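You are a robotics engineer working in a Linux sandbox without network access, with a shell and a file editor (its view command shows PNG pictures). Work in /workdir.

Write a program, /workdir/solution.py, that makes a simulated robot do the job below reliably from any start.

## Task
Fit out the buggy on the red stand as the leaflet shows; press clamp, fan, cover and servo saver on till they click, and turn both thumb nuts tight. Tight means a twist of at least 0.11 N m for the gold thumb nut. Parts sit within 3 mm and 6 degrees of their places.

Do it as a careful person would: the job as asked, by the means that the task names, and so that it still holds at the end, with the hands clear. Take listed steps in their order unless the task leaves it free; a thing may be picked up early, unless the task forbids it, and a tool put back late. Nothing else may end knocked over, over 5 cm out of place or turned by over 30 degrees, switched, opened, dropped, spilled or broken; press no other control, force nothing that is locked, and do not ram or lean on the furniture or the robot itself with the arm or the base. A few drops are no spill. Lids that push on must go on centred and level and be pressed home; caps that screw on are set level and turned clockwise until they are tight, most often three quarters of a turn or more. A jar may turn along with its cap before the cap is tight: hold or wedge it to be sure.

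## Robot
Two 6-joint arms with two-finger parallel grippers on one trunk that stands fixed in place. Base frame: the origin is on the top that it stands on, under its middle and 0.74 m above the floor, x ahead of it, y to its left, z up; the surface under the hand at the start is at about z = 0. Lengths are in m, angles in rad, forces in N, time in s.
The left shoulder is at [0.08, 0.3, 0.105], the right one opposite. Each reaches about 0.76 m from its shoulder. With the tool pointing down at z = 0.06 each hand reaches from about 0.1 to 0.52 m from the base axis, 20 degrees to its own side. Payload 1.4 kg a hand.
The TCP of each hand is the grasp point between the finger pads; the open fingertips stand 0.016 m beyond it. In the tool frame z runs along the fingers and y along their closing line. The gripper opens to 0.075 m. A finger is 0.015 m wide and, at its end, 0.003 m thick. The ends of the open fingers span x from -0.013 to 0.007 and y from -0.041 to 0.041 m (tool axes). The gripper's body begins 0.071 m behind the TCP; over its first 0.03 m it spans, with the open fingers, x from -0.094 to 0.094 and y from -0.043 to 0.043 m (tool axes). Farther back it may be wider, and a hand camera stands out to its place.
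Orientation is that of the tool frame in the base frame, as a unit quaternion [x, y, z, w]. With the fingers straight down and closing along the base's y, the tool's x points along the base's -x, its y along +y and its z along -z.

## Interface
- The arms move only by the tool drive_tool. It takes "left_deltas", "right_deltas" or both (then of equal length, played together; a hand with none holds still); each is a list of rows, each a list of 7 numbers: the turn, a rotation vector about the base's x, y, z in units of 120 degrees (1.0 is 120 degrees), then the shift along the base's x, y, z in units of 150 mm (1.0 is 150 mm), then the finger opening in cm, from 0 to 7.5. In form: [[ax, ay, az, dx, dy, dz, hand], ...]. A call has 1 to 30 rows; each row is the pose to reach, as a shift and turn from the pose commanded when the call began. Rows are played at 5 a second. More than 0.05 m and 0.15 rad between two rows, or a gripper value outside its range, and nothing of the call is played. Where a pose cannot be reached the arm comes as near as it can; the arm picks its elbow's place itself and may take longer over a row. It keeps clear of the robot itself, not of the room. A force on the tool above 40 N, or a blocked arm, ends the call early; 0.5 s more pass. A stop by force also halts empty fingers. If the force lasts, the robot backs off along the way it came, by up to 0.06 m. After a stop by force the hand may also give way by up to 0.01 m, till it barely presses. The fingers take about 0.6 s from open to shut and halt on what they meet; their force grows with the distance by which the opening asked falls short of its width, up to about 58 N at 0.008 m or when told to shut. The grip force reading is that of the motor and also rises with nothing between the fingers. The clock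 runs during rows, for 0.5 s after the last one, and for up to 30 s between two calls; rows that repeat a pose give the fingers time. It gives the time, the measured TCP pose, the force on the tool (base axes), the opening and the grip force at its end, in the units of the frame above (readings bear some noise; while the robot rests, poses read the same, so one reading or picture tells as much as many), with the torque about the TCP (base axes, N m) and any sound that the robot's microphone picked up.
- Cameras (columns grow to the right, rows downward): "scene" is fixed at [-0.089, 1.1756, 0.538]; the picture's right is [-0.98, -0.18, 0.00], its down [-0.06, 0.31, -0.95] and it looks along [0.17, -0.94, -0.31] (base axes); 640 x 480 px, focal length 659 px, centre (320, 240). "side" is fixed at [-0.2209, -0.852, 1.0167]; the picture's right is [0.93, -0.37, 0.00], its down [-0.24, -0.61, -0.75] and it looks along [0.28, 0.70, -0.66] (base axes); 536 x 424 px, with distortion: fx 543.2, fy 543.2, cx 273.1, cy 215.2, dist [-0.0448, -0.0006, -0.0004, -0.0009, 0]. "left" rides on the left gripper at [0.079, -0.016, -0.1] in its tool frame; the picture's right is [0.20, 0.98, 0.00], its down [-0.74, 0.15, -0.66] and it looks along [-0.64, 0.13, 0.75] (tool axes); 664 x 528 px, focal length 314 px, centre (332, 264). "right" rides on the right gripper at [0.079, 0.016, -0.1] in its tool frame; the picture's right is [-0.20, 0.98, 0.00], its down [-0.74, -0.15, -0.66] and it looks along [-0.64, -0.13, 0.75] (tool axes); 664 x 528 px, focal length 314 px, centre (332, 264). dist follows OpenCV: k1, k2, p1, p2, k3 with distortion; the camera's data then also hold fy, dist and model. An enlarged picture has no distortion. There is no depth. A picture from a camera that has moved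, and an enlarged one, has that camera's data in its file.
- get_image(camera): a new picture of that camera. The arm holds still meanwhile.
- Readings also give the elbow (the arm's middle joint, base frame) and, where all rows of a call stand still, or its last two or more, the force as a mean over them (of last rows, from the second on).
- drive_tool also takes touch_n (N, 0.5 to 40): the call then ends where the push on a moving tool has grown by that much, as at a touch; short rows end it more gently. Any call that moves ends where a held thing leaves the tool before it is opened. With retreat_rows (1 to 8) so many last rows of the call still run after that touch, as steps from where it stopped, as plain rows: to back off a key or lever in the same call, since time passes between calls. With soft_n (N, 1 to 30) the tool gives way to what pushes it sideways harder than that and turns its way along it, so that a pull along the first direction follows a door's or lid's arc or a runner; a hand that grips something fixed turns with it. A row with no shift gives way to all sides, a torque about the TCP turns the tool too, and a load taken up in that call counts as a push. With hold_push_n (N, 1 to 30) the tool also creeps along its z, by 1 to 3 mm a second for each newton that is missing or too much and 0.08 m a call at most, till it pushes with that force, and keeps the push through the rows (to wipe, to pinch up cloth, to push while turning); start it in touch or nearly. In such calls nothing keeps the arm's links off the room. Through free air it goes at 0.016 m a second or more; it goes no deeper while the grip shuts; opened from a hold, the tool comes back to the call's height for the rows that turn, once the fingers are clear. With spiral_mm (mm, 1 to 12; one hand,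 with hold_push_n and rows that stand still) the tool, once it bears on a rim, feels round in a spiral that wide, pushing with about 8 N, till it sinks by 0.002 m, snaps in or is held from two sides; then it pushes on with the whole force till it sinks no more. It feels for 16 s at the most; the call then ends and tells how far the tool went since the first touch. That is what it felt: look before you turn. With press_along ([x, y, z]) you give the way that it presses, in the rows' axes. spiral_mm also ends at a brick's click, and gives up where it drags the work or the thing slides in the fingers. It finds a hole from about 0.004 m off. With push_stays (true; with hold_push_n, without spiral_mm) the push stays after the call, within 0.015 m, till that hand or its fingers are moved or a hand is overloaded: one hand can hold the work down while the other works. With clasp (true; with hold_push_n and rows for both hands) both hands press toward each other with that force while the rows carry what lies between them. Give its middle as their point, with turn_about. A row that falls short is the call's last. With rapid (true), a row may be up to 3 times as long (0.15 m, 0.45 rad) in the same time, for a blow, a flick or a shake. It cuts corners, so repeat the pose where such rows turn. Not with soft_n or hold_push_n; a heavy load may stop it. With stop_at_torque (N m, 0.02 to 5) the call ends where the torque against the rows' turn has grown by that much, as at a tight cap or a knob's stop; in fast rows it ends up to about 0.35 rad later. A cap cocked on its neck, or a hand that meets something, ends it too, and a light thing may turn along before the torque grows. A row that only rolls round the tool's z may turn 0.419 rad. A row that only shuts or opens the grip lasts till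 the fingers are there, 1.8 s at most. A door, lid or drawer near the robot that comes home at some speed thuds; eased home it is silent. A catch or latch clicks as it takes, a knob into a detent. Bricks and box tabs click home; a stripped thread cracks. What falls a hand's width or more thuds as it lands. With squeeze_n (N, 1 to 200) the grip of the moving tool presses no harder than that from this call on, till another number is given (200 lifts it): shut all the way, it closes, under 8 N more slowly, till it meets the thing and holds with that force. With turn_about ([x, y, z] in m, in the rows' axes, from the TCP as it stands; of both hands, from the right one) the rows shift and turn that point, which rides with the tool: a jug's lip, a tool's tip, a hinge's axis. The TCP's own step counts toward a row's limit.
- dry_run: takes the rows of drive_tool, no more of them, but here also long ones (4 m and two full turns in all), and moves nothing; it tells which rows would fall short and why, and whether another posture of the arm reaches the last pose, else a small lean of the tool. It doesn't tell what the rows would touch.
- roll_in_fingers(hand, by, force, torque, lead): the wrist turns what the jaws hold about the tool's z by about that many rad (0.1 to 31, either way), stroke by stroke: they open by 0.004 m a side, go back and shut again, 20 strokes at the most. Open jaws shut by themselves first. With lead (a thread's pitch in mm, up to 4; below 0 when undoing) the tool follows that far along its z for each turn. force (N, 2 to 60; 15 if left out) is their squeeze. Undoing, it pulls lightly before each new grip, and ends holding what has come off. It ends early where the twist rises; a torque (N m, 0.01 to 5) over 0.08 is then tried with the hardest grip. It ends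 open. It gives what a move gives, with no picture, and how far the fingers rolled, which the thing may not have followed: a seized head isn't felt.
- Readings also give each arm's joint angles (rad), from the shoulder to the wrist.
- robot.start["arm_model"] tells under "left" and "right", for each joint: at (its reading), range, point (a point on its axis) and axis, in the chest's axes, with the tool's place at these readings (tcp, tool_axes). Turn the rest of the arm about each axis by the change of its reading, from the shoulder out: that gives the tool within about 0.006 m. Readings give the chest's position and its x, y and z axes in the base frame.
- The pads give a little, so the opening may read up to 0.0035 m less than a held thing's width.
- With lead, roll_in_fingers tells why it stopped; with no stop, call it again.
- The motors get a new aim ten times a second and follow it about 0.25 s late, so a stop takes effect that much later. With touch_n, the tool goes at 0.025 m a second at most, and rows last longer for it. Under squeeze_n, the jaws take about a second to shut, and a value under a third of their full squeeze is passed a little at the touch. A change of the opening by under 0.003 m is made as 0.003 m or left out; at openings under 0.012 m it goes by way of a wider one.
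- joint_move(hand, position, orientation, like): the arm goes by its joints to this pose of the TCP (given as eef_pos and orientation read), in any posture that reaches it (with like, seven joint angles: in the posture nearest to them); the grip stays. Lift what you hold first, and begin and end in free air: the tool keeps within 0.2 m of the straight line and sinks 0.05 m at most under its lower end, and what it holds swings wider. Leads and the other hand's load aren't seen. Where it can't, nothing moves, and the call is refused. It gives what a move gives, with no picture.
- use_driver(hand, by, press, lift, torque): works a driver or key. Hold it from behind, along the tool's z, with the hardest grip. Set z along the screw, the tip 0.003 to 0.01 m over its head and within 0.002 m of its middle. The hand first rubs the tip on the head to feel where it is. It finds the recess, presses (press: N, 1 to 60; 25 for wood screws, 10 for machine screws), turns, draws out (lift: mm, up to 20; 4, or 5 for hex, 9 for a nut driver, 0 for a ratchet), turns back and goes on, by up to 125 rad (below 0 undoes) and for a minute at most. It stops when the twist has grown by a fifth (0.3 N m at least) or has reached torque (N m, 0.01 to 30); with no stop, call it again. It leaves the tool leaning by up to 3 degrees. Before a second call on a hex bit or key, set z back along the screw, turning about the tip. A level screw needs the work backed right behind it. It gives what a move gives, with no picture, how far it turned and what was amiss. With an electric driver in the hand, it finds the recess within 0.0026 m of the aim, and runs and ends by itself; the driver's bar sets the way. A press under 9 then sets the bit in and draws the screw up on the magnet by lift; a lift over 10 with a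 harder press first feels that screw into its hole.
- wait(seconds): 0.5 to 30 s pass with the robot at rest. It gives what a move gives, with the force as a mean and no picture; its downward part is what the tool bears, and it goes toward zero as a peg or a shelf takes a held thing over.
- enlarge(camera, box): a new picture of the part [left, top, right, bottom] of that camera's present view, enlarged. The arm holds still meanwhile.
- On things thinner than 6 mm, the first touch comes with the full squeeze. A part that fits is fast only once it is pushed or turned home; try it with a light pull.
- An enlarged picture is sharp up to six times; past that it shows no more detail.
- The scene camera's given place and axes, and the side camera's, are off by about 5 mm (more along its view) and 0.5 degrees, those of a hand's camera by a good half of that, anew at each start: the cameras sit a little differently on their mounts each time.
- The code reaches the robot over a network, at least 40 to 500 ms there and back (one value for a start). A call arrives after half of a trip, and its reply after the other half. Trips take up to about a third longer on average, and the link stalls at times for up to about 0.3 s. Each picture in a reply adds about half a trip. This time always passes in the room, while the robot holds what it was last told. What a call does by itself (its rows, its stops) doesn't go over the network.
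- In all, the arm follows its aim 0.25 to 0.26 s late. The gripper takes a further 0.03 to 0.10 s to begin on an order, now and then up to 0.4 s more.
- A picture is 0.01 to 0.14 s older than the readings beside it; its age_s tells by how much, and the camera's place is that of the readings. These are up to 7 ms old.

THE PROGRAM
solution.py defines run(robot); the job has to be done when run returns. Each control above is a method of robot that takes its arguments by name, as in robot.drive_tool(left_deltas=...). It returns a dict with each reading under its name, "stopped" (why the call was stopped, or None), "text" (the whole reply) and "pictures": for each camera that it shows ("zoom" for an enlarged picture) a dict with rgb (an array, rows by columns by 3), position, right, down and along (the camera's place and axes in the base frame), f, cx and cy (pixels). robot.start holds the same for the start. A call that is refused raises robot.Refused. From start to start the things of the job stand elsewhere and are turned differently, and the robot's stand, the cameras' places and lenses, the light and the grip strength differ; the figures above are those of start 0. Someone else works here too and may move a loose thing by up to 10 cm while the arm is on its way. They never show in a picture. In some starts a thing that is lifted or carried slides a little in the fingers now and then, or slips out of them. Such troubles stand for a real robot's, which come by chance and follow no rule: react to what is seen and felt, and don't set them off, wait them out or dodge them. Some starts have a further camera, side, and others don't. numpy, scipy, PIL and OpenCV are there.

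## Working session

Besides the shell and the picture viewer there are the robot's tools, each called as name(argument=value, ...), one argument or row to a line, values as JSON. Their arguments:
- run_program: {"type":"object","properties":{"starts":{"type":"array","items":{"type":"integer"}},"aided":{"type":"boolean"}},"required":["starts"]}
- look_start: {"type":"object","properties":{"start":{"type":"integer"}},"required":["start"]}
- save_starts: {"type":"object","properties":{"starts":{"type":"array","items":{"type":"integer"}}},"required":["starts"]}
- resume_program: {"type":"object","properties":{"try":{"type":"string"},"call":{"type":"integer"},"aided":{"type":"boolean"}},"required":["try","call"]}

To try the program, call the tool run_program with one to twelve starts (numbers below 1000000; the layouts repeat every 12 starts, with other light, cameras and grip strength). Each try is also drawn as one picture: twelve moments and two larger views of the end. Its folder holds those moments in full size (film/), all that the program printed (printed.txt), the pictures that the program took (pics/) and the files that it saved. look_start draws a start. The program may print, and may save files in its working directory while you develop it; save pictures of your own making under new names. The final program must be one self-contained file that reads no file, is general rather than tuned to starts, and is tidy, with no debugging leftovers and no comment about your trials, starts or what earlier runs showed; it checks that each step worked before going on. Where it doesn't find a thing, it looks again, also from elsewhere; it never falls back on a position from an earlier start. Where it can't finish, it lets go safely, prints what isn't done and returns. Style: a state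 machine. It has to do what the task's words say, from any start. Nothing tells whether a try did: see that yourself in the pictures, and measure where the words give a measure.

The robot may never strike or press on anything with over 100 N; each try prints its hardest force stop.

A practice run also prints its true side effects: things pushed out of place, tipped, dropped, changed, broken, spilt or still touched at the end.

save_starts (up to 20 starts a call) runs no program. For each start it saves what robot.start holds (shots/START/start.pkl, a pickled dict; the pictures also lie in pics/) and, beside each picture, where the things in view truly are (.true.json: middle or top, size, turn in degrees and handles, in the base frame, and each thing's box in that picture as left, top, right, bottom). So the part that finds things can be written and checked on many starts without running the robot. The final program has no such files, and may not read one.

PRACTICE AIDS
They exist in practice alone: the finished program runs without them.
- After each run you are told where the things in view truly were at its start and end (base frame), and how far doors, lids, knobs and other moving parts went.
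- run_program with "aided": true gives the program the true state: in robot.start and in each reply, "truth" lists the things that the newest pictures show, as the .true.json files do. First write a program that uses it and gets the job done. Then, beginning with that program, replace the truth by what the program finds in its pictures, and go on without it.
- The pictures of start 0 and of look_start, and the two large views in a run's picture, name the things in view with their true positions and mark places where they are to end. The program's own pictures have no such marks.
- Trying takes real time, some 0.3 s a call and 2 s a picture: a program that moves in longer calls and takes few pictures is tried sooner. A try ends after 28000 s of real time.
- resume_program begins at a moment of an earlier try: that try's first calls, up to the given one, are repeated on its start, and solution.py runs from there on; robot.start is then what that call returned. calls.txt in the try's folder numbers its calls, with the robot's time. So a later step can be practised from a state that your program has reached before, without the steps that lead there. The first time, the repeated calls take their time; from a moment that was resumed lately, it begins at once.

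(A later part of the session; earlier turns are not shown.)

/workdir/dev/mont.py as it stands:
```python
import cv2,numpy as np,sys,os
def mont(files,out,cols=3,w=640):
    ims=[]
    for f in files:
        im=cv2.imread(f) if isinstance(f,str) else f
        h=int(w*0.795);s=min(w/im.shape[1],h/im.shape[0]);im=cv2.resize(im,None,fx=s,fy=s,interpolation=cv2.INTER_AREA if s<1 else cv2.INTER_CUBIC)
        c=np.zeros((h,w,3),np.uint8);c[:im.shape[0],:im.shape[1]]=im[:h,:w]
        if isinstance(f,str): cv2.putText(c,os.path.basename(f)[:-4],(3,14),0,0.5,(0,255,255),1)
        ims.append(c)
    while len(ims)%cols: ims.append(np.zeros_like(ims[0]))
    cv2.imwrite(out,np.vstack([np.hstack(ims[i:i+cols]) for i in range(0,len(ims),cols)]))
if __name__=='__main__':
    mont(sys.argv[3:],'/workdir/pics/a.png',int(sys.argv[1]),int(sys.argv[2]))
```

```bash
cd /workdir; cat src/s11_job.py
```

```text
from s10_finder import *  # DEV
import devlog  # DEV

# ----------------------------------------------------------------------------------------------------------------------
# The job, as a state machine: each state is a method that returns the next one
# ----------------------------------------------------------------------------------------------------------------------
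STEPS = [(kind, seat) for kind in KIT for seat in kind.seats]
MOST_SETBACKS, MOST_RAKINGS, HARD_RAKING = 10, 8, 15
MISHAPS = (Trouble, ArithmeticError, LookupError, ValueError)


class Job:
    def __init__(self, link):
        self.link, self.bench = link, Bench({hand: Arm(link, hand) for hand in HANDS})
        self.step, self.setbacks, self.rakings, self.clicks = 0, 0, 0, 0
        self.finder, self.rounds, self.wanted, self.placed = None, 0, [MOTOR], False
        self.part, self.hand, self.holds, self.stuck, self.pushed, self.trouble, self.unsurveyed = [None] * 7

    def run(self, state):
        while state:
            state = self.attempt(state)

    def attempt(self, state):
        try:
            return state()
        except MISHAPS as trouble:
            note('TROUBLE', trouble if isinstance(trouble, Trouble) else __import__('traceback').format_exc())  # DEV
            self.trouble, self.setbacks = trouble, self.setbacks + 1
            self.unsurveyed = state if state in (self.locate, self.survey) else None
            return self.recover if self.setbacks <= MOST_SETBACKS else self.give_up

    def loose(self, kind):
        return [part for part in self.bench.parts if part.kind is kind and part.seat is None]

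    def options(self, part, seat=None):
        """Each arm's grasps of a part where it lies, or on a seat."""
        return [Options(self.bench.planned_space(arm, part), part.kind, part.where if seat is None else seat, seat is not None)
                for arm in self.bench.arms.values()]

    def seat_options(self, part):
        return self.options(part, part.kind.seats[sum(other.kind is part.kind for other in self.bench.parts if other.seat is not None)])

    # Getting to know the bench

    def locate(self):
        """Finds the buggy, and by it where each hand truly is."""
        bench = self.bench
        bench.table, bench.buggy = Table(np.eye(4)), []
        for arm in bench.arms.values():
            arm.unlearn()
        first, buggy = find_buggy(bench)
        for arm in bench.arms.values():
            arm.origin = inv(buggy)
        bench.table, bench.buggy = Table(inv(buggy)), [(BUGGY, np.eye(4))]
        sights = list(calibrate(bench, first, 5))
        bench.other(first).origin, bench.table = first.base, Table(first.base)
        note('base off', step_of(devlog.LINK.chassis @ first.base) * 1000)  # DEV
        self.finder = Finder(bench)
        for sight in itertools.chain(sights, calibrate(bench, bench.other(first), 5)):
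            self.finder.keep(sight)
        bench.table.account_for(BUGGY, np.eye(4), 0.02)
        return self.survey

    def survey(self):
        """Looks all over the table."""
        for _ in range(16):
            if not self.finder.explore(60):
                break
        self.finder.trim()
        return self.search

    def search(self):
        """Follows up what the pictures suggest, and takes more of them while parts are missing."""
        self.finder.follow_up(max(0.35 - 0.04 * self.rounds, 0.15), 1 + self.rounds // 2, max(PROOF - 0.04 * self.rounds, 0.18))
        note('missing', [kind.name for kind in self.finder.missing()])  # DEV
        if not set(self.finder.missing()) & set(KIT if self.rounds < 4 and self.step == 0 else self.wanted):
            self.rounds = 0
            if not self.finder.missing():
                self.finder.forget()
            return self.choose
        self.rounds += 1
        if self.rounds > 10:
            self.trouble = Trouble('not all parts can be found')
            return self.give_up
        for _ in range(3):
            self.finder.explore(0, 1 + 0.8 * self.rounds)
        return self.search

    # Choosing what to do next

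    def choose(self):
        """Goes for the next part of the leaflet. The nuts have to be within the fingers' reach while the strap is still loose."""
        if self.step == len(STEPS):
            return self.finish
        kind = STEPS[self.step][0]
        self.wanted = [NUT, STRAP] if kind is STRAP else [kind]
        if set(self.wanted) & set(self.finder.missing()):
            return self.search
        for part in sum(map(self.loose, self.wanted), [])[:None if kind is STRAP else 1]:
            self.part, self.hand, picks = part, None, self.options(part)
            hard = min(cheapest(pick.costs, pick.hold)[0] for pick in picks) > WORST_HOLD
            if hard and STRAP not in (part.kind, *[p.kind for p in self.bench.parts if p.seat is not None]) and self.rakings < MOST_RAKINGS:
                self.stuck, self.wanted = part, self.wanted + [STRAP]
                return self.free if self.loose(STRAP) else self.search
        move = next_move(self.bench, part, picks, self.seat_options(part))[1]
        if move is None:
            raise Trouble(f'there is no way to take the {kind.name}')
        return self.begin(part, move)

    def free(self):
        """Goes for the strap to rake a part into the open, or first for a neighbour that is in the way of that."""
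        stuck, strap = self.stuck, self.loose(STRAP)[0]
        self.rakings += 1
        cost, move = rake_move(self.bench, stuck, strap, self.options(strap))
        note('rake', stuck.kind.name, stuck.middle * 1000, cost)  # DEV
        if cost > HARD_RAKING:
            gaps = {part: distance_to([part.thing], apply(stuck.where, skin(stuck.kind)), 0.1).min()
                    for part in self.bench.parts if part.seat is None and part not in (stuck, strap)}
            for part in sorted((part for part in gaps if gaps[part] < 0.09), key=gaps.get):
                clearing_cost, clearing = staged_move(self.bench, part, first_holds(part, self.options(part)),
                                                      self.seat_options(part), [stuck.middle])
                if clearing_cost < cost:
                    return self.begin(part, clearing)
        if move is None:
            self.rakings = MOST_RAKINGS
            return self.choose
        return self.begin(strap, move)

    def begin(self, part, move):
        self.part, self.holds, self.hand = part, move, Hand(self.bench, move[0].arm)
        first, last = self.holds  # DEV
        note('MOVE', part.kind.name, first.arm.hand, first.cost, np.arccos(min(1, -first.tool[2, 2])) / DEG, '>', last.cost, np.arccos(min(1, -last.tool[2, 2])) / DEG, 'seat' if getattr(last, 'seated', 0) else last.where[:3, 3] * 1000, getattr(last, 'shift', 0) * 1000, 'tip', apply(first.grasp, TIP) * 1000, 'w', first.width * 1000)  # DEV
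        return self.take

    # Moving and fitting parts

    def take(self):
        self.hand.grab(self.part, self.holds[0])
        self.hand.lift(self.holds[0])
        goal = self.holds[1]
        return self.rake if isinstance(goal, Sweep) else self.seat if goal.seated else self.put_down

    def put_down(self):
        self.hand.put_down(self.holds[1])
        return self.follow if self.pushed else self.choose

    def rake(self):
        sweep = self.holds[1]
        self.hand.go(shifted(sweep.tool, sweep.loaded_way[-1]))
        self.pushed = sweep.pushed
        self.hand.rake(sweep)
        return self.set_aside

    def set_aside(self):
        """Finds a free place for what the hand holds."""
        space, away = self.bench.planned_space(self.hand.arm, self.part), [self.pushed.middle] if self.pushed else []
        move = staged_move(self.bench, self.part, [(space, self.holds[0])], self.seat_options(self.part), away)[1]
        if move is None:
            raise Trouble(f'there is no free place for the {self.part.kind.name}')
        self.holds = move
        note('aside', move[1].cost, move[1].where[:3, 3] * 1000)  # DEV
        return self.put_down

    def follow(self):
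        """Looks where a part has been pushed to."""
        part, self.pushed = self.pushed, None
        self.look_for(part)
        return self.choose

    def look_for(self, part):
        self.bench.parts.remove(part)
        self.finder.fallen.add(part.kind)
        self.finder.forget(part.middle)
        self.finder.inspect(part.kind, part.where)

    def seat(self):
        self.clicks = self.link.clicks
        self.hand.seat(self.holds[1], self.setbacks < 3)
        return self.release

    def release(self):
        hold = self.holds[1]
        self.part.where, self.placed = hold.where, True
        self.hand.leave(hold.gap, hold.open_way)
        return self.tighten if self.part.kind is NUT else self.check

    def retake(self):
        """Takes hold again of a part that has not gone home."""
        hold = copy.copy(self.holds[1])
        hold.where, hold.grasp = self.part.where, shifted(hold.grasp, Z * self.part.kind.drop)
        hold.tool = hold.where @ hold.grasp
        self.holds = hold, self.holds[1]
        self.hand.grab(self.part, hold)
        if self.hand.comes_off():
            self.placed = False
            self.hand.lift(hold)
            return self.seat
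        if self.part.kind.button is not None:
            self.hand.press(self.clicks)
        return self.release

    def tighten(self):
        arcs = {arm: turning_arc(self.bench.planned_space(arm, self.part), self.part.where) for arm in self.bench.arms.values()}
        arm = max(arcs, key=lambda arm: len(arcs[arm]) + 8 * (arm is self.hand.arm))
        self.hand = Hand(self.bench, arm)
        if len(arcs[arm]) < 5 or not self.hand.tighten(arcs[arm]):
            raise Trouble('the thumb nut does not get tight')
        return self.check

    def check(self):
        """Looks whether the part lies on its seat; where it does not seem to, looks once more from elsewhere."""
        bench, arm, part, seat = self.bench, self.hand.arm, self.part, self.holds[1].where
        clicked = part.kind.button is not None and self.link.clicks > self.clicks
        for again in (False, True):
            for q in free_views(bench, arm, [part.middle], [0.16, 0.2], [50, 65], 0.03, 1) if again else ():
                bench.travel(arm, q, OPEN)
            sight = arm.look([None, zoom_on(arm, corners_round(part.kind, seat, 0.02))])
            fit_buggy(bench, sight)
            fit = fit_placed(bench, sight, part, seat)
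            versus(part, part.where)  # DEV
            home = is_home(part.kind, part.where, seat)
            if clicked or home and fit.score > (0.5 if again else 0.7):
                part.where = part.where if home else seat
                return self.advance
        if fit.score < 0.4:
            raise Lost(f'the {part.kind.name} is not on its seat')
        raise Trouble(f'the {part.kind.name} has not gone home')

    def advance(self):
        self.part.seat, self.hand, self.part, self.placed = self.holds[1].where, None, None, False
        self.step, self.setbacks, self.rakings = self.step + 1, 0, 0
        for arm in self.bench.arms.values():
            arm.take_heart()
        return self.choose

    # Setbacks and the end

    def recover(self):
        """Gets the hand clear, lays aside what it still holds, and looks anew for a part that is lost."""
        if self.unsurveyed:
            return self.unsurveyed
        hand, part = self.hand, self.part
        if hand:
            hand.arm.failures.append(hand.arm.tool())
            if hand.arm.load and hand.grips(self.holds[0]) and not self.placed:
                hand.back_off()
                return self.set_aside
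            if hand.arm.load and not self.placed:
                part.where = resting(part.kind, hand.where)
            hand.let_go(self.holds[0].gap)
        if self.placed and not isinstance(self.trouble, Lost):
            return self.tighten if part.kind is NUT else self.retake
        self.hand, self.part, self.placed = None, None, False
        if part:
            self.look_for(part)
        return self.follow if self.pushed else self.choose

    def give_up(self):
        """Tells what is not done, and lays down what is still in the hand."""
        print(f'Giving up, as {self.trouble}. Not fitted:', ', '.join(kind.name for kind, _ in STEPS[self.step:]))
        if self.hand:
            with contextlib.suppress(*MISHAPS):
                if self.hand.arm.load and not self.placed:
                    self.hand.back_off()
                    self.set_aside()
                    self.hand.put_down(self.holds[1])
            with contextlib.suppress(*MISHAPS):
                self.hand.let_go(self.holds[0].gap)
        return self.finish

    def finish(self):
        for arm in self.bench.arms.values():
            with contextlib.suppress(*MISHAPS):
                self.bench.park(arm)
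        print(f'{self.step} of {len(STEPS)} parts are fitted.')
        note('FINISHED')  # DEV
        return None


def run(robot):
    job = Job(Link(robot))
    job.run(job.locate)
```

```bash
cd /workdir; ls runs/042_start71 | head -30; ls runs/042_start71/pics | sed -n 1,400p | tr '\n' ' ' | cut -c1-1500; grep -n -i "saver" runs/042_start71/out.txt | head -30
```

```text
calls.txt
ck126.pkl
film
film.png
fit0006b.jpg
fit0010b.jpg
fit0013b.jpg
fit0016b.jpg
fit0019b.jpg
fit0023b.jpg
fit0026b.jpg
fit0029b.jpg
fit0032b.jpg
fit0035b.jpg
fit0038b.jpg
fit0041b.jpg
fit0044b.jpg
fit0047b.jpg
fit0052b.jpg
fit0055b.jpg
fit0057b.jpg
fit0059b.jpg
fit0062b.jpg
fit0064b.jpg
fit0066b.jpg
fit0068b.jpg
fit0071b.jpg
fit0081p.jpg
fit0085p.jpg
fit0088p.jpg
000_left.json 000_left.png 000_right.json 000_right.png 000_scene.json 000_scene.png 000_side.json 000_side.png 004_left.json 004_left.png 006_left.json 006_left.png 008_zoom.json 008_zoom.png 012_left.json 012_left.png 013_zoom.json 013_zoom.png 016_left.json 016_left.png 017_zoom.json 017_zoom.png 019_left.json 019_left.png 020_zoom.json 020_zoom.png 023_left.json 023_left.png 024_zoom.json 024_zoom.png 028_right.json 028_right.png 029_zoom.json 029_zoom.png 032_right.json 032_right.png 033_zoom.json 033_zoom.png 036_right.json 036_right.png 037_zoom.json 037_zoom.png 040_right.json 040_right.png 041_zoom.json 041_zoom.png 044_right.json 044_right.png 045_zoom.json 045_zoom.png 048_right.json 048_right.png 049_zoom.json 049_zoom.png 053_left.json 053_left.png 058_right.json 058_right.png 062_left.json 062_left.png 065_left.json 065_left.png 069_right.json 069_right.png 073_left.json 073_left.png 075_left.json 075_left.png 078_left.json 078_left.png 082_right.json 082_right.png 084_right.json 084_right.png 087_right.json 087_right.png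 089_right.json 089_right.png 093_right.json 093_right.png 097_right.json 097_right.png 100_left.json 100_left.png 104_right.json 104_right.png 105_zoom.json 105_zoom.png 108_left.json 108_left.png 110_zoom.json 110_zoom.png 112_left.json 112_left.png 113_zoom.json 113_zoom.png 117_right.json 117_right.png 118_zoom.json 118_zoom.png 120_right.json 120_right.png 121_zoom.json 121_zoom.png 125_left.json 125_left.png 126_zoom.json 126_zoom.png 129_
106:103 245s part servo saver 0.13 115 [1.53 -2.08 -0.02] [-0 0 -1.43]
107:103 245s    cand servo_saver 0.58 0.13 115 FALSE
110:103 247s part servo saver 0.22 116 [2.57 0.81 0.07] [-0 0 -1.17]
111:103 247s    cand servo_saver 0.56 0.22 116 FALSE
124:106 259s guess servo saver 0.58 [100.1 -58.0]
126:109 268s part servo saver 0.92 245 [-2.42 1.27 -0.1] [-0.03 0.03 9.5]
127:109 268s    cand servo_saver 0.74 0.92 245 TRUE [-0.31 -0.78] 1
128:109 269s part servo saver 0.25 237 [0.38 -0.6 -0.09] [-0 -0.01 9.6]
129:109 269s    cand servo_saver 0.67 0.25 237 TURNED [1.59 -2.09] 149
130:109 270s part servo saver 0.24 246 [-1.41 1.3 -0.01] [-0.01 -0.01 0.41]
131:109 270s    cand servo_saver 0.65 0.24 246 TURNED [0.15 0.09] 162
132:109 270s part servo saver 0.93 246 [0.26 1.1 -0.08] [-0.04 0.02 -4.1]
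133:109 270s    cand servo_saver 0.69 0.93 246 TRUE [-0.32 -0.78] 1
134:109 270s identified 0.79 servo saver
243:146 393s part servo saver 0.92 317 [-0.61 1.33 -0.78] [-0.01 0.03 -0.55]
244:146 393s    truth servo saver at [100.0 -56.0 6.0] yaw 145.0 tilt 0 | error [-0.98 0.6 -0.77] 0.03
247:151 401s SPILL servo saver turned 77.8 from [263.8 276.9 47.2]
251:157 407s guess servo saver 0.5 [244.0 221.8]
253:160 412s part servo saver 0.36 305 [0.68 -1.24 0.08] [-0.02 -0.01 -6.3]
254:160 412s    cand servo_saver 0.83 0.36 305 TURNED [-3.2 1.13] 90
255:160 412s part servo saver 0.29 313 [1.12 -0.81 0.06] [-0.01 -0 -7.3]
256:160 412s    cand servo_saver 0.8 0.29 313 TURNED [-2.68 -0.96] 90
257:160 413s part servo saver 0.29 313 [0.92 -1.08 0.08] [0 -0 -6.8]
258:160 413s    cand servo_saver 0.8 0.29 313 TURNED [-2.66 -1.01] 90
259:160 413s part servo saver 0.76 294 [0.22 -0.01 0.14] [-0.05 -0.04 0.39]
260:160 413s    cand servo_saver 0.77 0.76 294 TRUE [-2.75 0.52] 5
261:160 414s part servo saver 0.34 299 [1.26 -0.35 -0.34] [0 0.02 -9.1]
262:160 414s    cand servo_saver 0.75 0.34 299 TURNED [-3.6 1.59] 90
263:160 415s part servo saver 0.34 269 [2.41 -1.05 -0.03] [-0.01 0 6.4]
264:160 415s    cand servo_saver 0.75 0.34 269 TURNED [2.21 5.1] 118
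```

```bash
cd /workdir; sed -n 251,300p runs/042_start71/out.txt | cut -c1-160; ls runs/042_start71/pics | grep zoom | tr '\n' ' '; ls runs/042_start71 | grep fit01[56]; cat dev/m.py; grep -n "saver" runs/042_start71/calls.txt | head
```

```text
157 407s guess servo saver 0.5 [244.0 221.8]
160 411s buggy left 0 0 [-0 0 0 0 0 0]
160 412s part servo saver 0.36 305 [0.68 -1.24 0.08] [-0.02 -0.01 -6.3]
160 412s    cand servo_saver 0.83 0.36 305 TURNED [-3.2 1.13] 90
160 412s part servo saver 0.29 313 [1.12 -0.81 0.06] [-0.01 -0 -7.3]
160 412s    cand servo_saver 0.8 0.29 313 TURNED [-2.68 -0.96] 90
160 413s part servo saver 0.29 313 [0.92 -1.08 0.08] [0 -0 -6.8]
160 413s    cand servo_saver 0.8 0.29 313 TURNED [-2.66 -1.01] 90
160 413s part servo saver 0.76 294 [0.22 -0.01 0.14] [-0.05 -0.04 0.39]
160 413s    cand servo_saver 0.77 0.76 294 TRUE [-2.75 0.52] 5
160 414s part servo saver 0.34 299 [1.26 -0.35 -0.34] [0 0.02 -9.1]
160 414s    cand servo_saver 0.75 0.34 299 TURNED [-3.6 1.59] 90
160 415s part servo saver 0.34 269 [2.41 -1.05 -0.03] [-0.01 0 6.4]
160 415s    cand servo_saver 0.75 0.34 269 TURNED [2.21 5.1] 118
160 416s part servo saver 0.67 319 [-1.54 -0.65 -0.8] [-0.01 -0.04 1.43]
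160 416s    cand servo_saver 0.71 0.67 319 TURNED [-3.8 -0.22] 180
160 417s part servo saver 0.26 332 [3.3 0.74 0.08] [-0.01 -0.03 -4.8]
160 417s    cand servo_saver 0.69 0.26 332 TURNED [5.2 3.3] 93
160 417s part servo saver 0.31 285 [1.35 -1.05 -0.03] [-0.03 -0 -3.9]
160 417s    cand servo_saver 0.68 0.31 285 TURNED [1.58 2.63] 167
160 417s part servo saver 0.28 331 [2.8 0.47 -0.01] [-0 -0 -0.72]
160 417s    cand servo_saver 0.68 0.28 331 TURNED [5.7 3.2] 94
160 418s part servo saver 0.23 316 [-1.01 -1.02 0.07] [-0 -0.01 -4.4]
160 418s    cand servo_saver 0.66 0.23 316 TURNED [-0.56 -3.1] 179
160 418s part servo saver 0.24 301 [0.18 2.96 -0.06] [-0 -0.01 9.9]
160 418s    cand servo_saver 0.64 0.24 301 TURNED [5.7 -4.7] 133
160 419s part servo saver 0.2 295 [-1.74 1.52 -0.09] [0.01 -0 3.4]
160 419s    cand servo_saver 0.64 0.2 295 TURNED [-2.87 0.65] 167
160 419s part servo saver 0.23 339 [-1.08 1.13 0.29] [-0 -0.03 7.1]
160 419s    cand servo_saver 0.64 0.23 339 TURNED [-2.68 0.75] 167
160 419s identified 0.66 servo saver
160 419s missing []
160 419s BELIEF servo saver [-0 -0 -1] [228.5 219.7 8.5]
160 419s    truth servo saver at [231.0 219.0 6.0] yaw 117.0 tilt 180 | error [-2.76 0.55 0] -5.0
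163 423s buggy left 0 0 [0 0 0 0 0 0]
163 425s part servo saver 0.51 206 [0.23 -1.53 -0.28] [-0.02 -0.01 -6.9]
163 425s    cand servo_saver 0.88 0.51 206 TURNED [-3.7 0.17] 90
163 426s part servo saver 0.44 190 [0.14 -0.24 0.11] [-0.01 -0 -0.63]
163 426s    cand servo_saver 0.86 0.44 190 TURNED [-3.8 0.61] 90
163 426s part servo saver 0.45 204 [0.77 -0.17 -0.03] [0 0 -6.1]
163 427s    cand servo_saver 0.83 0.45 204 TURNED [-2.69 -1.56] 90
163 427s part servo saver 0.38 173 [3.9 0.43 0.04] [0 -0 0.32]
163 427s    cand servo_saver 0.74 0.38 173 TURNED [3.6 6.3] 113
163 428s part servo saver 0.71 196 [1.2 0.41 0.13] [-0.02 -0.02 -5.6]
163 428s    cand servo_saver 0.72 0.71 196 TRUE [-2.77 -0.03] 5
163 428s part servo saver 0.69 206 [1.66 -1.47 -0.45] [0.02 0 -9.0]
163 428s    cand servo_saver 0.72 0.69 206 TURNED [-3.9 -0.57] 180
163 429s part servo saver 0.43 203 [-0.46 -0.81 0.02] [0.01 -0 9.0]
163 429s    cand servo_saver 0.71 0.43 203 TURNED [-3.0 -1.2] 90
163 430s part servo saver 0.46 180 [2.63 -2.65 0.11] [-0.01 0.01 -5.1]
008_zoom.json 008_zoom.png 013_zoom.json 013_zoom.png 017_zoom.json 017_zoom.png 020_zoom.json 020_zoom.png 024_zoom.json 024_zoom.png 029_zoom.json 029_zoom.png 033_zoom.json 033_zoom.png 037_zoom.json 037_zoom.png 041_zoom.json 041_zoom.png 045_zoom.json 045_zoom.png 049_zoom.json 049_zoom.png 105_zoom.json 105_zoom.png 110_zoom.json 110_zoom.png 113_zoom.json 113_zoom.png 118_zoom.json 118_zoom.png 121_zoom.json 121_zoom.png 126_zoom.json 126_zoom.png 130_zoom.json 130_zoom.png 134_zoom.json 134_zoom.png 137_zoom.json 137_zoom.png 141_zoom.json 141_zoom.png 144_zoom.json 144_zoom.png 156_zoom.json 156_zoom.png 159_zoom.json 159_zoom.png 174_zoom.json 174_zoom.png 177_zoom.json 177_zoom.png 180_zoom.json 180_zoom.png 192_zoom.json 192_zoom.png 195_zoom.json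 195_zoom.png 198_zoom.json 198_zoom.png 200_zoom.json 200_zoom.png 212_zoom.json 212_zoom.png 216_zoom.json 216_zoom.png 219_zoom.json 219_zoom.png 230_zoom.json 230_zoom.png 241_zoom.json 241_zoom.png 255_zoom.json 255_zoom.png 258_zoom.json 258_zoom.png 261_zoom.json 261_zoom.png 272_zoom.json 272_zoom.png 275_zoom.json 275_zoom.png 278_zoom.json 278_zoom.png 283_zoom.json 283_zoom.png 286_zoom.json 286_zoom.png 289_zoom.json 289_zoom.png 293_zoom.json 293_zoom.png 296_zoom.json 296_zoom.png 304_zoom.json 304_zoom.png 316_zoom.json 316_zoom.png fit0160p.jpg
fit0163p.jpg
fit0165p.jpg
import sys,glob,cv2
sys.path.insert(0,'/workdir/dev')
from mont import mont
n=int(sys.argv[1]);fs=sys.argv[2:];ims=[]
for f in fs:
    im=cv2.imread(f);cv2.putText(im,f.split('/')[-1][:24],(5,22),0,.7,(0,255,255),2);ims.append(im)
mont(ims,'/workdir/pics/a.png',n,min(664,1920//n))
```

```bash
cd /workdir; python dev/m.py 3 runs/042_start71/pics/156_zoom.png runs/042_start71/pics/159_zoom.png runs/042_start71/pics/144_zoom.png runs/042_start71/fit0160p.jpg runs/042_start71/fit0163p.jpg runs/042_start71/fit0165p.jpg; sed -n 300,330p runs/042_start71/out.txt | cut -c1-160
```

```text
163 430s part servo saver 0.46 180 [2.63 -2.65 0.11] [-0.01 0.01 -5.1]
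163 430s    cand servo_saver 0.66 0.46 180 TURNED [1.32 2.2] 166
163 431s part servo saver 0.21 215 [1.93 0.44 0.08] [0.01 0.01 -5.2]
163 431s    cand servo_saver 0.66 0.21 215 TURNED [2.54 2.75] 92
163 431s part servo saver 0.25 194 [-2.28 0.16 -0.14] [-0 0.02 6.1]
163 432s    cand servo_saver 0.66 0.25 194 TURNED [-3.5 -0.58] 167
163 432s part servo saver 0.69 207 [2.17 -1.77 -0.44] [0.02 0 -14.7]
163 432s    cand servo_saver 0.65 0.69 207 TURNED [-3.9 -0.57] 180
163 433s part servo saver 0.22 217 [1.18 2.55 0.08] [-0.02 0.01 0.11]
163 433s    cand servo_saver 0.64 0.22 217 TURNED [0.86 5.6] 90
163 434s part servo saver 0.29 196 [3.7 1.18 0.19] [0 0.01 -2.67]
163 434s    cand servo_saver 0.64 0.29 196 TURNED [11.6 3.8] 178
163 435s part servo saver 0.48 242 [0.03 -1.18 -0.07] [0.03 0.02 -4.1]
163 435s    cand servo_saver 0.64 0.48 242 TURNED [0.56 3.2] 158
163 435s part servo saver 0.7 196 [0.02 -0.59 0.1] [-0.02 -0.02 -0.35]
163 435s    cand servo_saver 0.66 0.7 196 TRUE [-2.75 -0.02] 5
163 435s identified 0.6 servo saver
163 435s RESULT servo saver after 2 [([0.501, 0.264, 0.006], 180)]
165 440s part servo 0.86 532 [0.66 0.19 1.11] [-0.1 0.06 0.02]
165 440s    truth servo at [-85.0 201.0 21.0] yaw -10.0 tilt 0 | error [-2.29 -1.16 1.11] 0.01
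168 442s grip [0.13 0.63 0.55] 52.8 54.0 50.2 [0.6 0 0]
169 443s lifted 52.8 [0.1 -1.8 -1.2] [1.02 -0.23 -0.29]
170 446s SPILL servo turned 105.7 from [207.2 273.0 71.5]
172 447s TROUBLE spilt
176 450s buggy left 0.58 43 [-0.55 1.45 -1.96 3.9 0.26 -0.06]
176 451s identified 0 None
176 453s guess servo 0.42 [279.0 234.4]
179 456s buggy left 0 0 [-0 0 0 0 0 0]
179 460s part servo 0.45 491 [0.24 -2.77 -0.17] [-0.04 -0.03 -1.59]
179 460s    cand servo 0.28 0.45 491 TURNED [3.0 -7.5] 90
179 461s part servo 0.33 498 [8.1 5.0 0.36] [-0.13 -0.03 17.5]
```

View /workdir/pics/a.png

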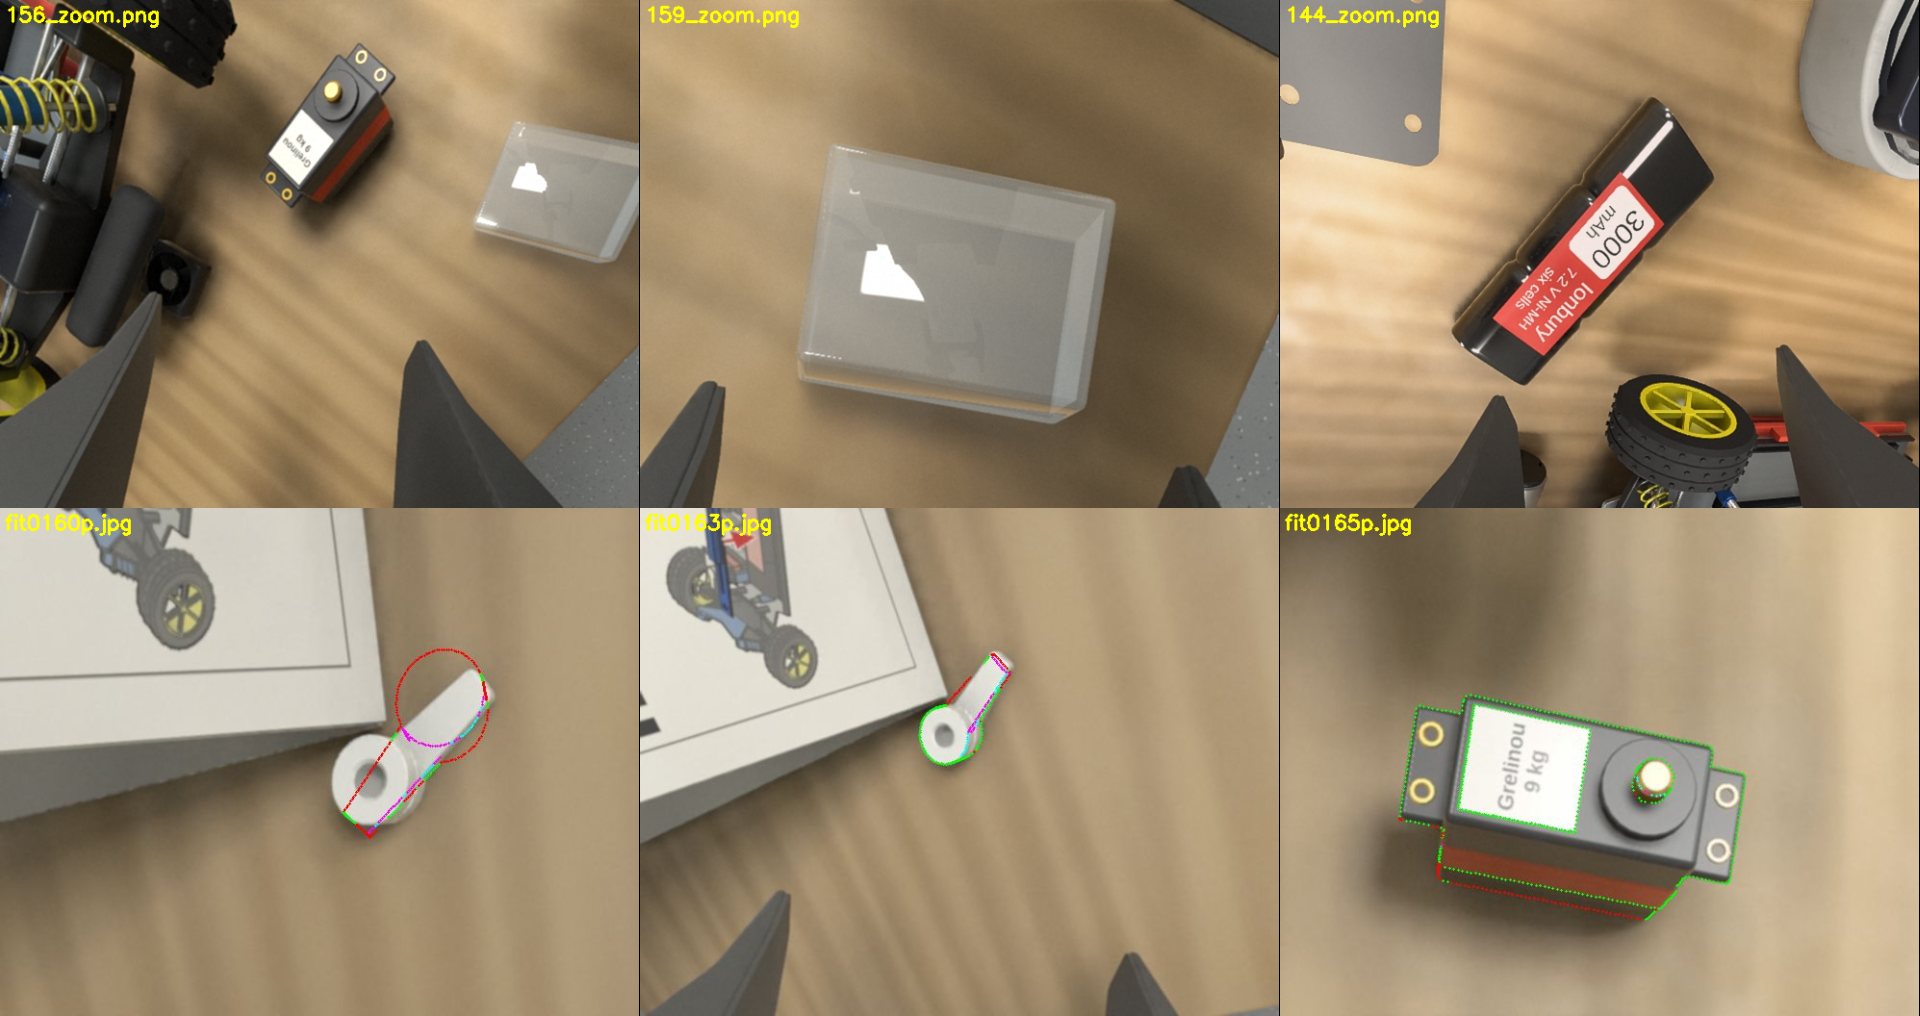

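```bash
cd /workdir; sed -n 1,193p src/s2_shapes.py
```

```text
from s1_geometry import *  # DEV

# ----------------------------------------------------------------------------------------------------------------------
# Shapes: unions of coloured convex solids, given in mm
# ----------------------------------------------------------------------------------------------------------------------
COLOURS = {
    'wood': (120, 95, 62), 'plate': (118, 126, 130), 'black': (24, 24, 25), 'hand': (42, 42, 42),
    'blue': (25, 72, 150), 'stand': (150, 52, 42), 'red': (120, 18, 14), 'orange': (165, 68, 14),
    'purple': (66, 30, 104), 'gold': (150, 108, 26), 'yellow': (130, 122, 14), 'white': (190, 190, 186),
    'silver': (120, 120, 118), 'clear': (140, 135, 125), 'band': (120, 30, 12), 'label': (170, 60, 55),
    'groove': (100, 22, 4), 'any': (0, 0, 0), 'backdrop': (90, 95, 100),
}
COLOUR_NAMES = list(COLOURS)
FIELD_REACH = 0.08


def prism(colour, outline, axis, low, high):
    """A convex outline drawn out along an axis; the outline's coordinates are the other two, in their order."""
    outline = np.array(outline, float)
    return colour, np.vstack([np.insert(outline, axis, end, axis=1) for end in (low, high)])


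def block(colour, x, y, z):
    """A box; each side is given by its two ends, or by its length where it is centred."""
    x, y, z = [(-s / 2, s / 2) if np.isscalar(s) else s for s in (x, y, z)]
    return prism(colour, [(x[0], y[0]), (x[1], y[0]), (x[1], y[1]), (x[0], y[1])], 2, *z)


def rounded(colour, x, y, z, radius):
    """A box with rounded edges."""
    corners = block(colour, x, y, z)[1]
    outward = np.sign(corners - corners.mean(0))
    ways = unit(list(itertools.product((0, 1), repeat=3))[1:])
    return colour, np.vstack([corners + outward * radius * (way - 1) for way in ways])


def disc(colour, axis, diameter, low, high, at=(0, 0), sides=32):
    a = np.arange(sides) * 2 * np.pi / sides
    return prism(colour, np.c_[np.cos(a), np.sin(a)] * diameter / 2 + at, axis, low, high)


def rod(colour, start, end, diameter):
    along = unit(np.subtract(end, start))
    u = unit(np.cross(along, (0.3, 0.9, 0.2)))
    a = np.arange(14)[:, None] * np.pi / 7
    ring = (np.cos(a) * u + np.sin(a) * np.cross(along, u)) * diameter / 2
    return colour, np.vstack([ring + start, ring + end])


def ball(colour, diameter, at):
    ways = [way for way in itertools.product(range(-2, 3), repeat=3) if any(way)]
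    return colour, unit(ways) * diameter / 2 + at


def tray(colour, x, y, size_x, size_y, z, wall):
    """Four walls round a free rectangle of the given size."""
    a, b = size_x / 2, size_y / 2
    return ([block(colour, (x + s * a, x + s * (a + wall)), (y - b - wall, y + b + wall), z) for s in (-1, 1)]
            + [block(colour, (x - a, x + a), (y + s * b, y + s * (b + wall)), z) for s in (-1, 1)])


def mirrored(solids, axis=0):
    flip = np.where(np.arange(3) == axis, -1, 1)
    return solids + [(colour, corners * flip) for colour, corners in solids]


class Body:
    """Something that takes room. Its field holds the distances to it on a grid: the origin, the step and the values."""

    def distance(self, points):
        """Distance from it of points (columns) in its own frame, up to FIELD_REACH; below zero inside."""
        origin, step, values = self.field
        near = ndimage.map_coordinates(values, (points - origin[:, None]) / step, order=1, mode='nearest')
        outside = np.maximum(np.maximum(self.low[:, None] - points, points - self.high[:, None]), 0)
        box = np.sqrt((outside * outside).sum(0))
        return np.where(box > np.maximum(near, 0), np.minimum(box, FIELD_REACH), near)


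class Relief(Body):
    """Things of unknown shape, given by their heights on a grid."""

    exact, solids = 0, ()

    def __init__(self, origin, step, heights):
        full = heights[..., None] > np.arange(int((heights.max() + FIELD_REACH) / step) + 2) * step + 1e-4
        values = np.float32(ndimage.distance_transform_edt(~full)) - np.float32(0.5)
        self.field = origin, step, np.minimum(values * np.float32(step), FIELD_REACH)
        self.low, self.high = origin, origin + np.array(full.shape) * step
        self.middle = (self.low + self.high) / 2


class Shape(Body):
    """Solids with their planes and edges. Those in `rough` hide and obstruct, but their edges are not looked for.

    Dark things look a little narrower than they are, by the factor `looks`.
    """

    def __init__(self, solids, rough=(), looks=1.0):
        self.exact = len(solids)
        solids = list(solids) + list(rough)
        self.colour = np.array([COLOUR_NAMES.index(colour) for colour, _ in solids])
        self.solids = [np.array(corners, float) * (looks, looks, 1) * MM for _, corners in solids]
        self.corners = np.vstack(self.solids)
        self.centres = np.array([(c.min(0) + c.max(0)) / 2 for c in self.solids])
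        self.radii = np.array([norm(c - m).max() for c, m in zip(self.solids, self.centres)])
        self.low, self.high = self.corners.min(0), self.corners.max(0)
        self.middle, self.radius = (self.low + self.high) / 2, norm(self.high - self.low) / 2
        self.planes, edges, normals, first = [], [], [], 0
        for index, corners in enumerate(self.solids):
            hull = ConvexHull(corners)
            self.planes.append(hull.equations[np.unique(hull.equations.round(5) + 0.0, axis=0, return_index=True)[1]])
            for face, neighbours in enumerate(hull.neighbors if index < self.exact else ()):
                for k, other in enumerate(neighbours):
                    pair = hull.equations[[face, other], :3]
                    if other > face and pair[0] @ pair[1] < 0.99999:
                        edges.append(np.delete(hull.simplices[face], k) + first)
                        normals.append(pair)
            first += len(corners)
        self.edges, self.normals = np.array(edges, int).reshape(-1, 2), np.array(normals).reshape(-1, 2, 3)
        self.sharp = (self.normals[:, 0] * self.normals[:, 1]).sum(1) < 0.8

    def cast(self, eye, rays):
        """For unit rays (columns) from a point: the inverse distance to the first solid (0 for none), its index and normal."""
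        offsets = self.centres - eye
        touched = np.float32(offsets) @ rays > np.sqrt(np.maximum(norm(offsets) ** 2 - self.radii ** 2, 0), dtype=np.float32)[:, None]
        touched[norm(offsets) < self.radii] = True
        nearness, index, normal = np.zeros(rays.shape[1]), np.zeros(rays.shape[1], int), np.zeros((rays.shape[1], 3))
        for k in np.nonzero(touched.any(1))[0]:
            planes, ray = self.planes[k], np.nonzero(touched[k])[0]
            heights = planes[:, :3] @ eye + planes[:, 3] + 1e-9
            front = heights > 0
            crossings = np.float32(planes[:, :3] / -heights[:, None]) @ rays.take(ray, 1)
            if front.any():
                entries = crossings[front]
                entry = entries.min(0)
                hits = np.nonzero(entry > np.maximum(crossings[~front].max(0, initial=0), nearness[ray]))[0]
                ray = ray[hits]
                nearness[ray], index[ray], normal[ray] = entry[hits], k, planes[front, :3][entries[:, hits].argmin(0)]
        return nearness, index, normal

    def field(self):
        step = max(1.5 * MM, self.radius / 100) if self.exact else 4 * MM
        pad = np.clip(0.4 * self.radius, 0.021, FIELD_REACH)
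        origin = self.low - pad
        axes = [np.arange(a, b + pad + step, step, dtype=np.float32) for a, b in zip(origin, self.high)]
        values = np.full([len(a) for a in axes], FIELD_REACH, np.float32)
        for corners, planes in zip(self.solids, self.planes):
            low, high = corners.min(0), corners.max(0)
            part = tuple(slice(*np.searchsorted(a, (u - FIELD_REACH, v + FIELD_REACH))) for a, u, v in zip(axes, low, high))
            grid = np.ix_(*[a[s] for a, s in zip(axes, part)])
            box = np.sqrt(sum(np.float32(np.maximum(np.maximum(u - g, g - v), 0)) ** 2 for g, u, v in zip(grid, low, high)))
            distance = np.where(box > 0, box, np.float32(-1))
            for a, b, c, d in np.float32(planes):
                np.maximum(distance, a * grid[0] + b * grid[1] + (c * grid[2] + d), out=distance)
            np.minimum(values[part], distance, out=values[part])
        return origin, step, values

    def surface(self, spacing):
        """Points all over the outside, with their normals and colours."""
        found = []
        for corners, colour in zip(self.solids, self.colour):
            hull = ConvexHull(corners)
            for (a, b, c), plane in zip(corners[hull.simplices], hull.equations):
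                n = int(max(norm(b - a), norm(c - a), norm(c - b)) / spacing * 1.5) + 1
                u, v = np.array([(i, j) for i in range(n + 1) for j in range(n + 1 - i)]).T[..., None] / n
                points = a + u * (b - a) + v * (c - a)
                found.append(np.c_[points, np.tile(np.r_[plane[:3], colour], (len(points), 1))])
        found = np.vstack(found)
        probes = found[:, :3] + 0.02 * MM * found[:, 3:6]
        for planes in self.planes:
            outside = (probes @ planes[:, :3].T + planes[:, 3]).max(1) > 0
            found, probes = found[outside], probes[outside]
        cells = np.c_[np.floor(found[:, :3] / spacing), np.rint(found[:, 3:6] * 0.8), found[:, 6]]
        order = np.argsort(norm(found[:, :3] / spacing - cells[:, :3] - 0.5))
        found = found[order[np.unique(cells[order], axis=0, return_index=True)[1]]]
        return found[:, :3], found[:, 3:6], found[:, 6].astype(int)


def cast(things, rays):
    """Casts rays from the camera at (shape, pose in the camera) pairs: distance, colour, normal and thing of each hit."""
    nearness, normal = np.full(len(rays), 1e-6), np.zeros((len(rays), 3))
    colour, thing = np.full(len(rays), COLOUR_NAMES.index('wood')), np.full(len(rays), -1)
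    for k, (shape, where) in enumerate(things):
        middle = apply(where, shape.middle)
        near = np.nonzero(middle @ middle - (rays @ middle) ** 2 < shape.radius ** 2)[0]
        if len(near):
            found, index, normals = shape.cast(inv(where)[:3, 3], np.float32(where[:3, :3].T @ rays[near].T))
            nearer = found > nearness[near]
            hit = near[nearer]
            nearness[hit], colour[hit], thing[hit] = found[nearer], shape.colour[index[nearer]], k
            normal[hit] = normals[nearer] @ where[:3, :3].T
    return 1 / nearness, colour, normal, thing
```

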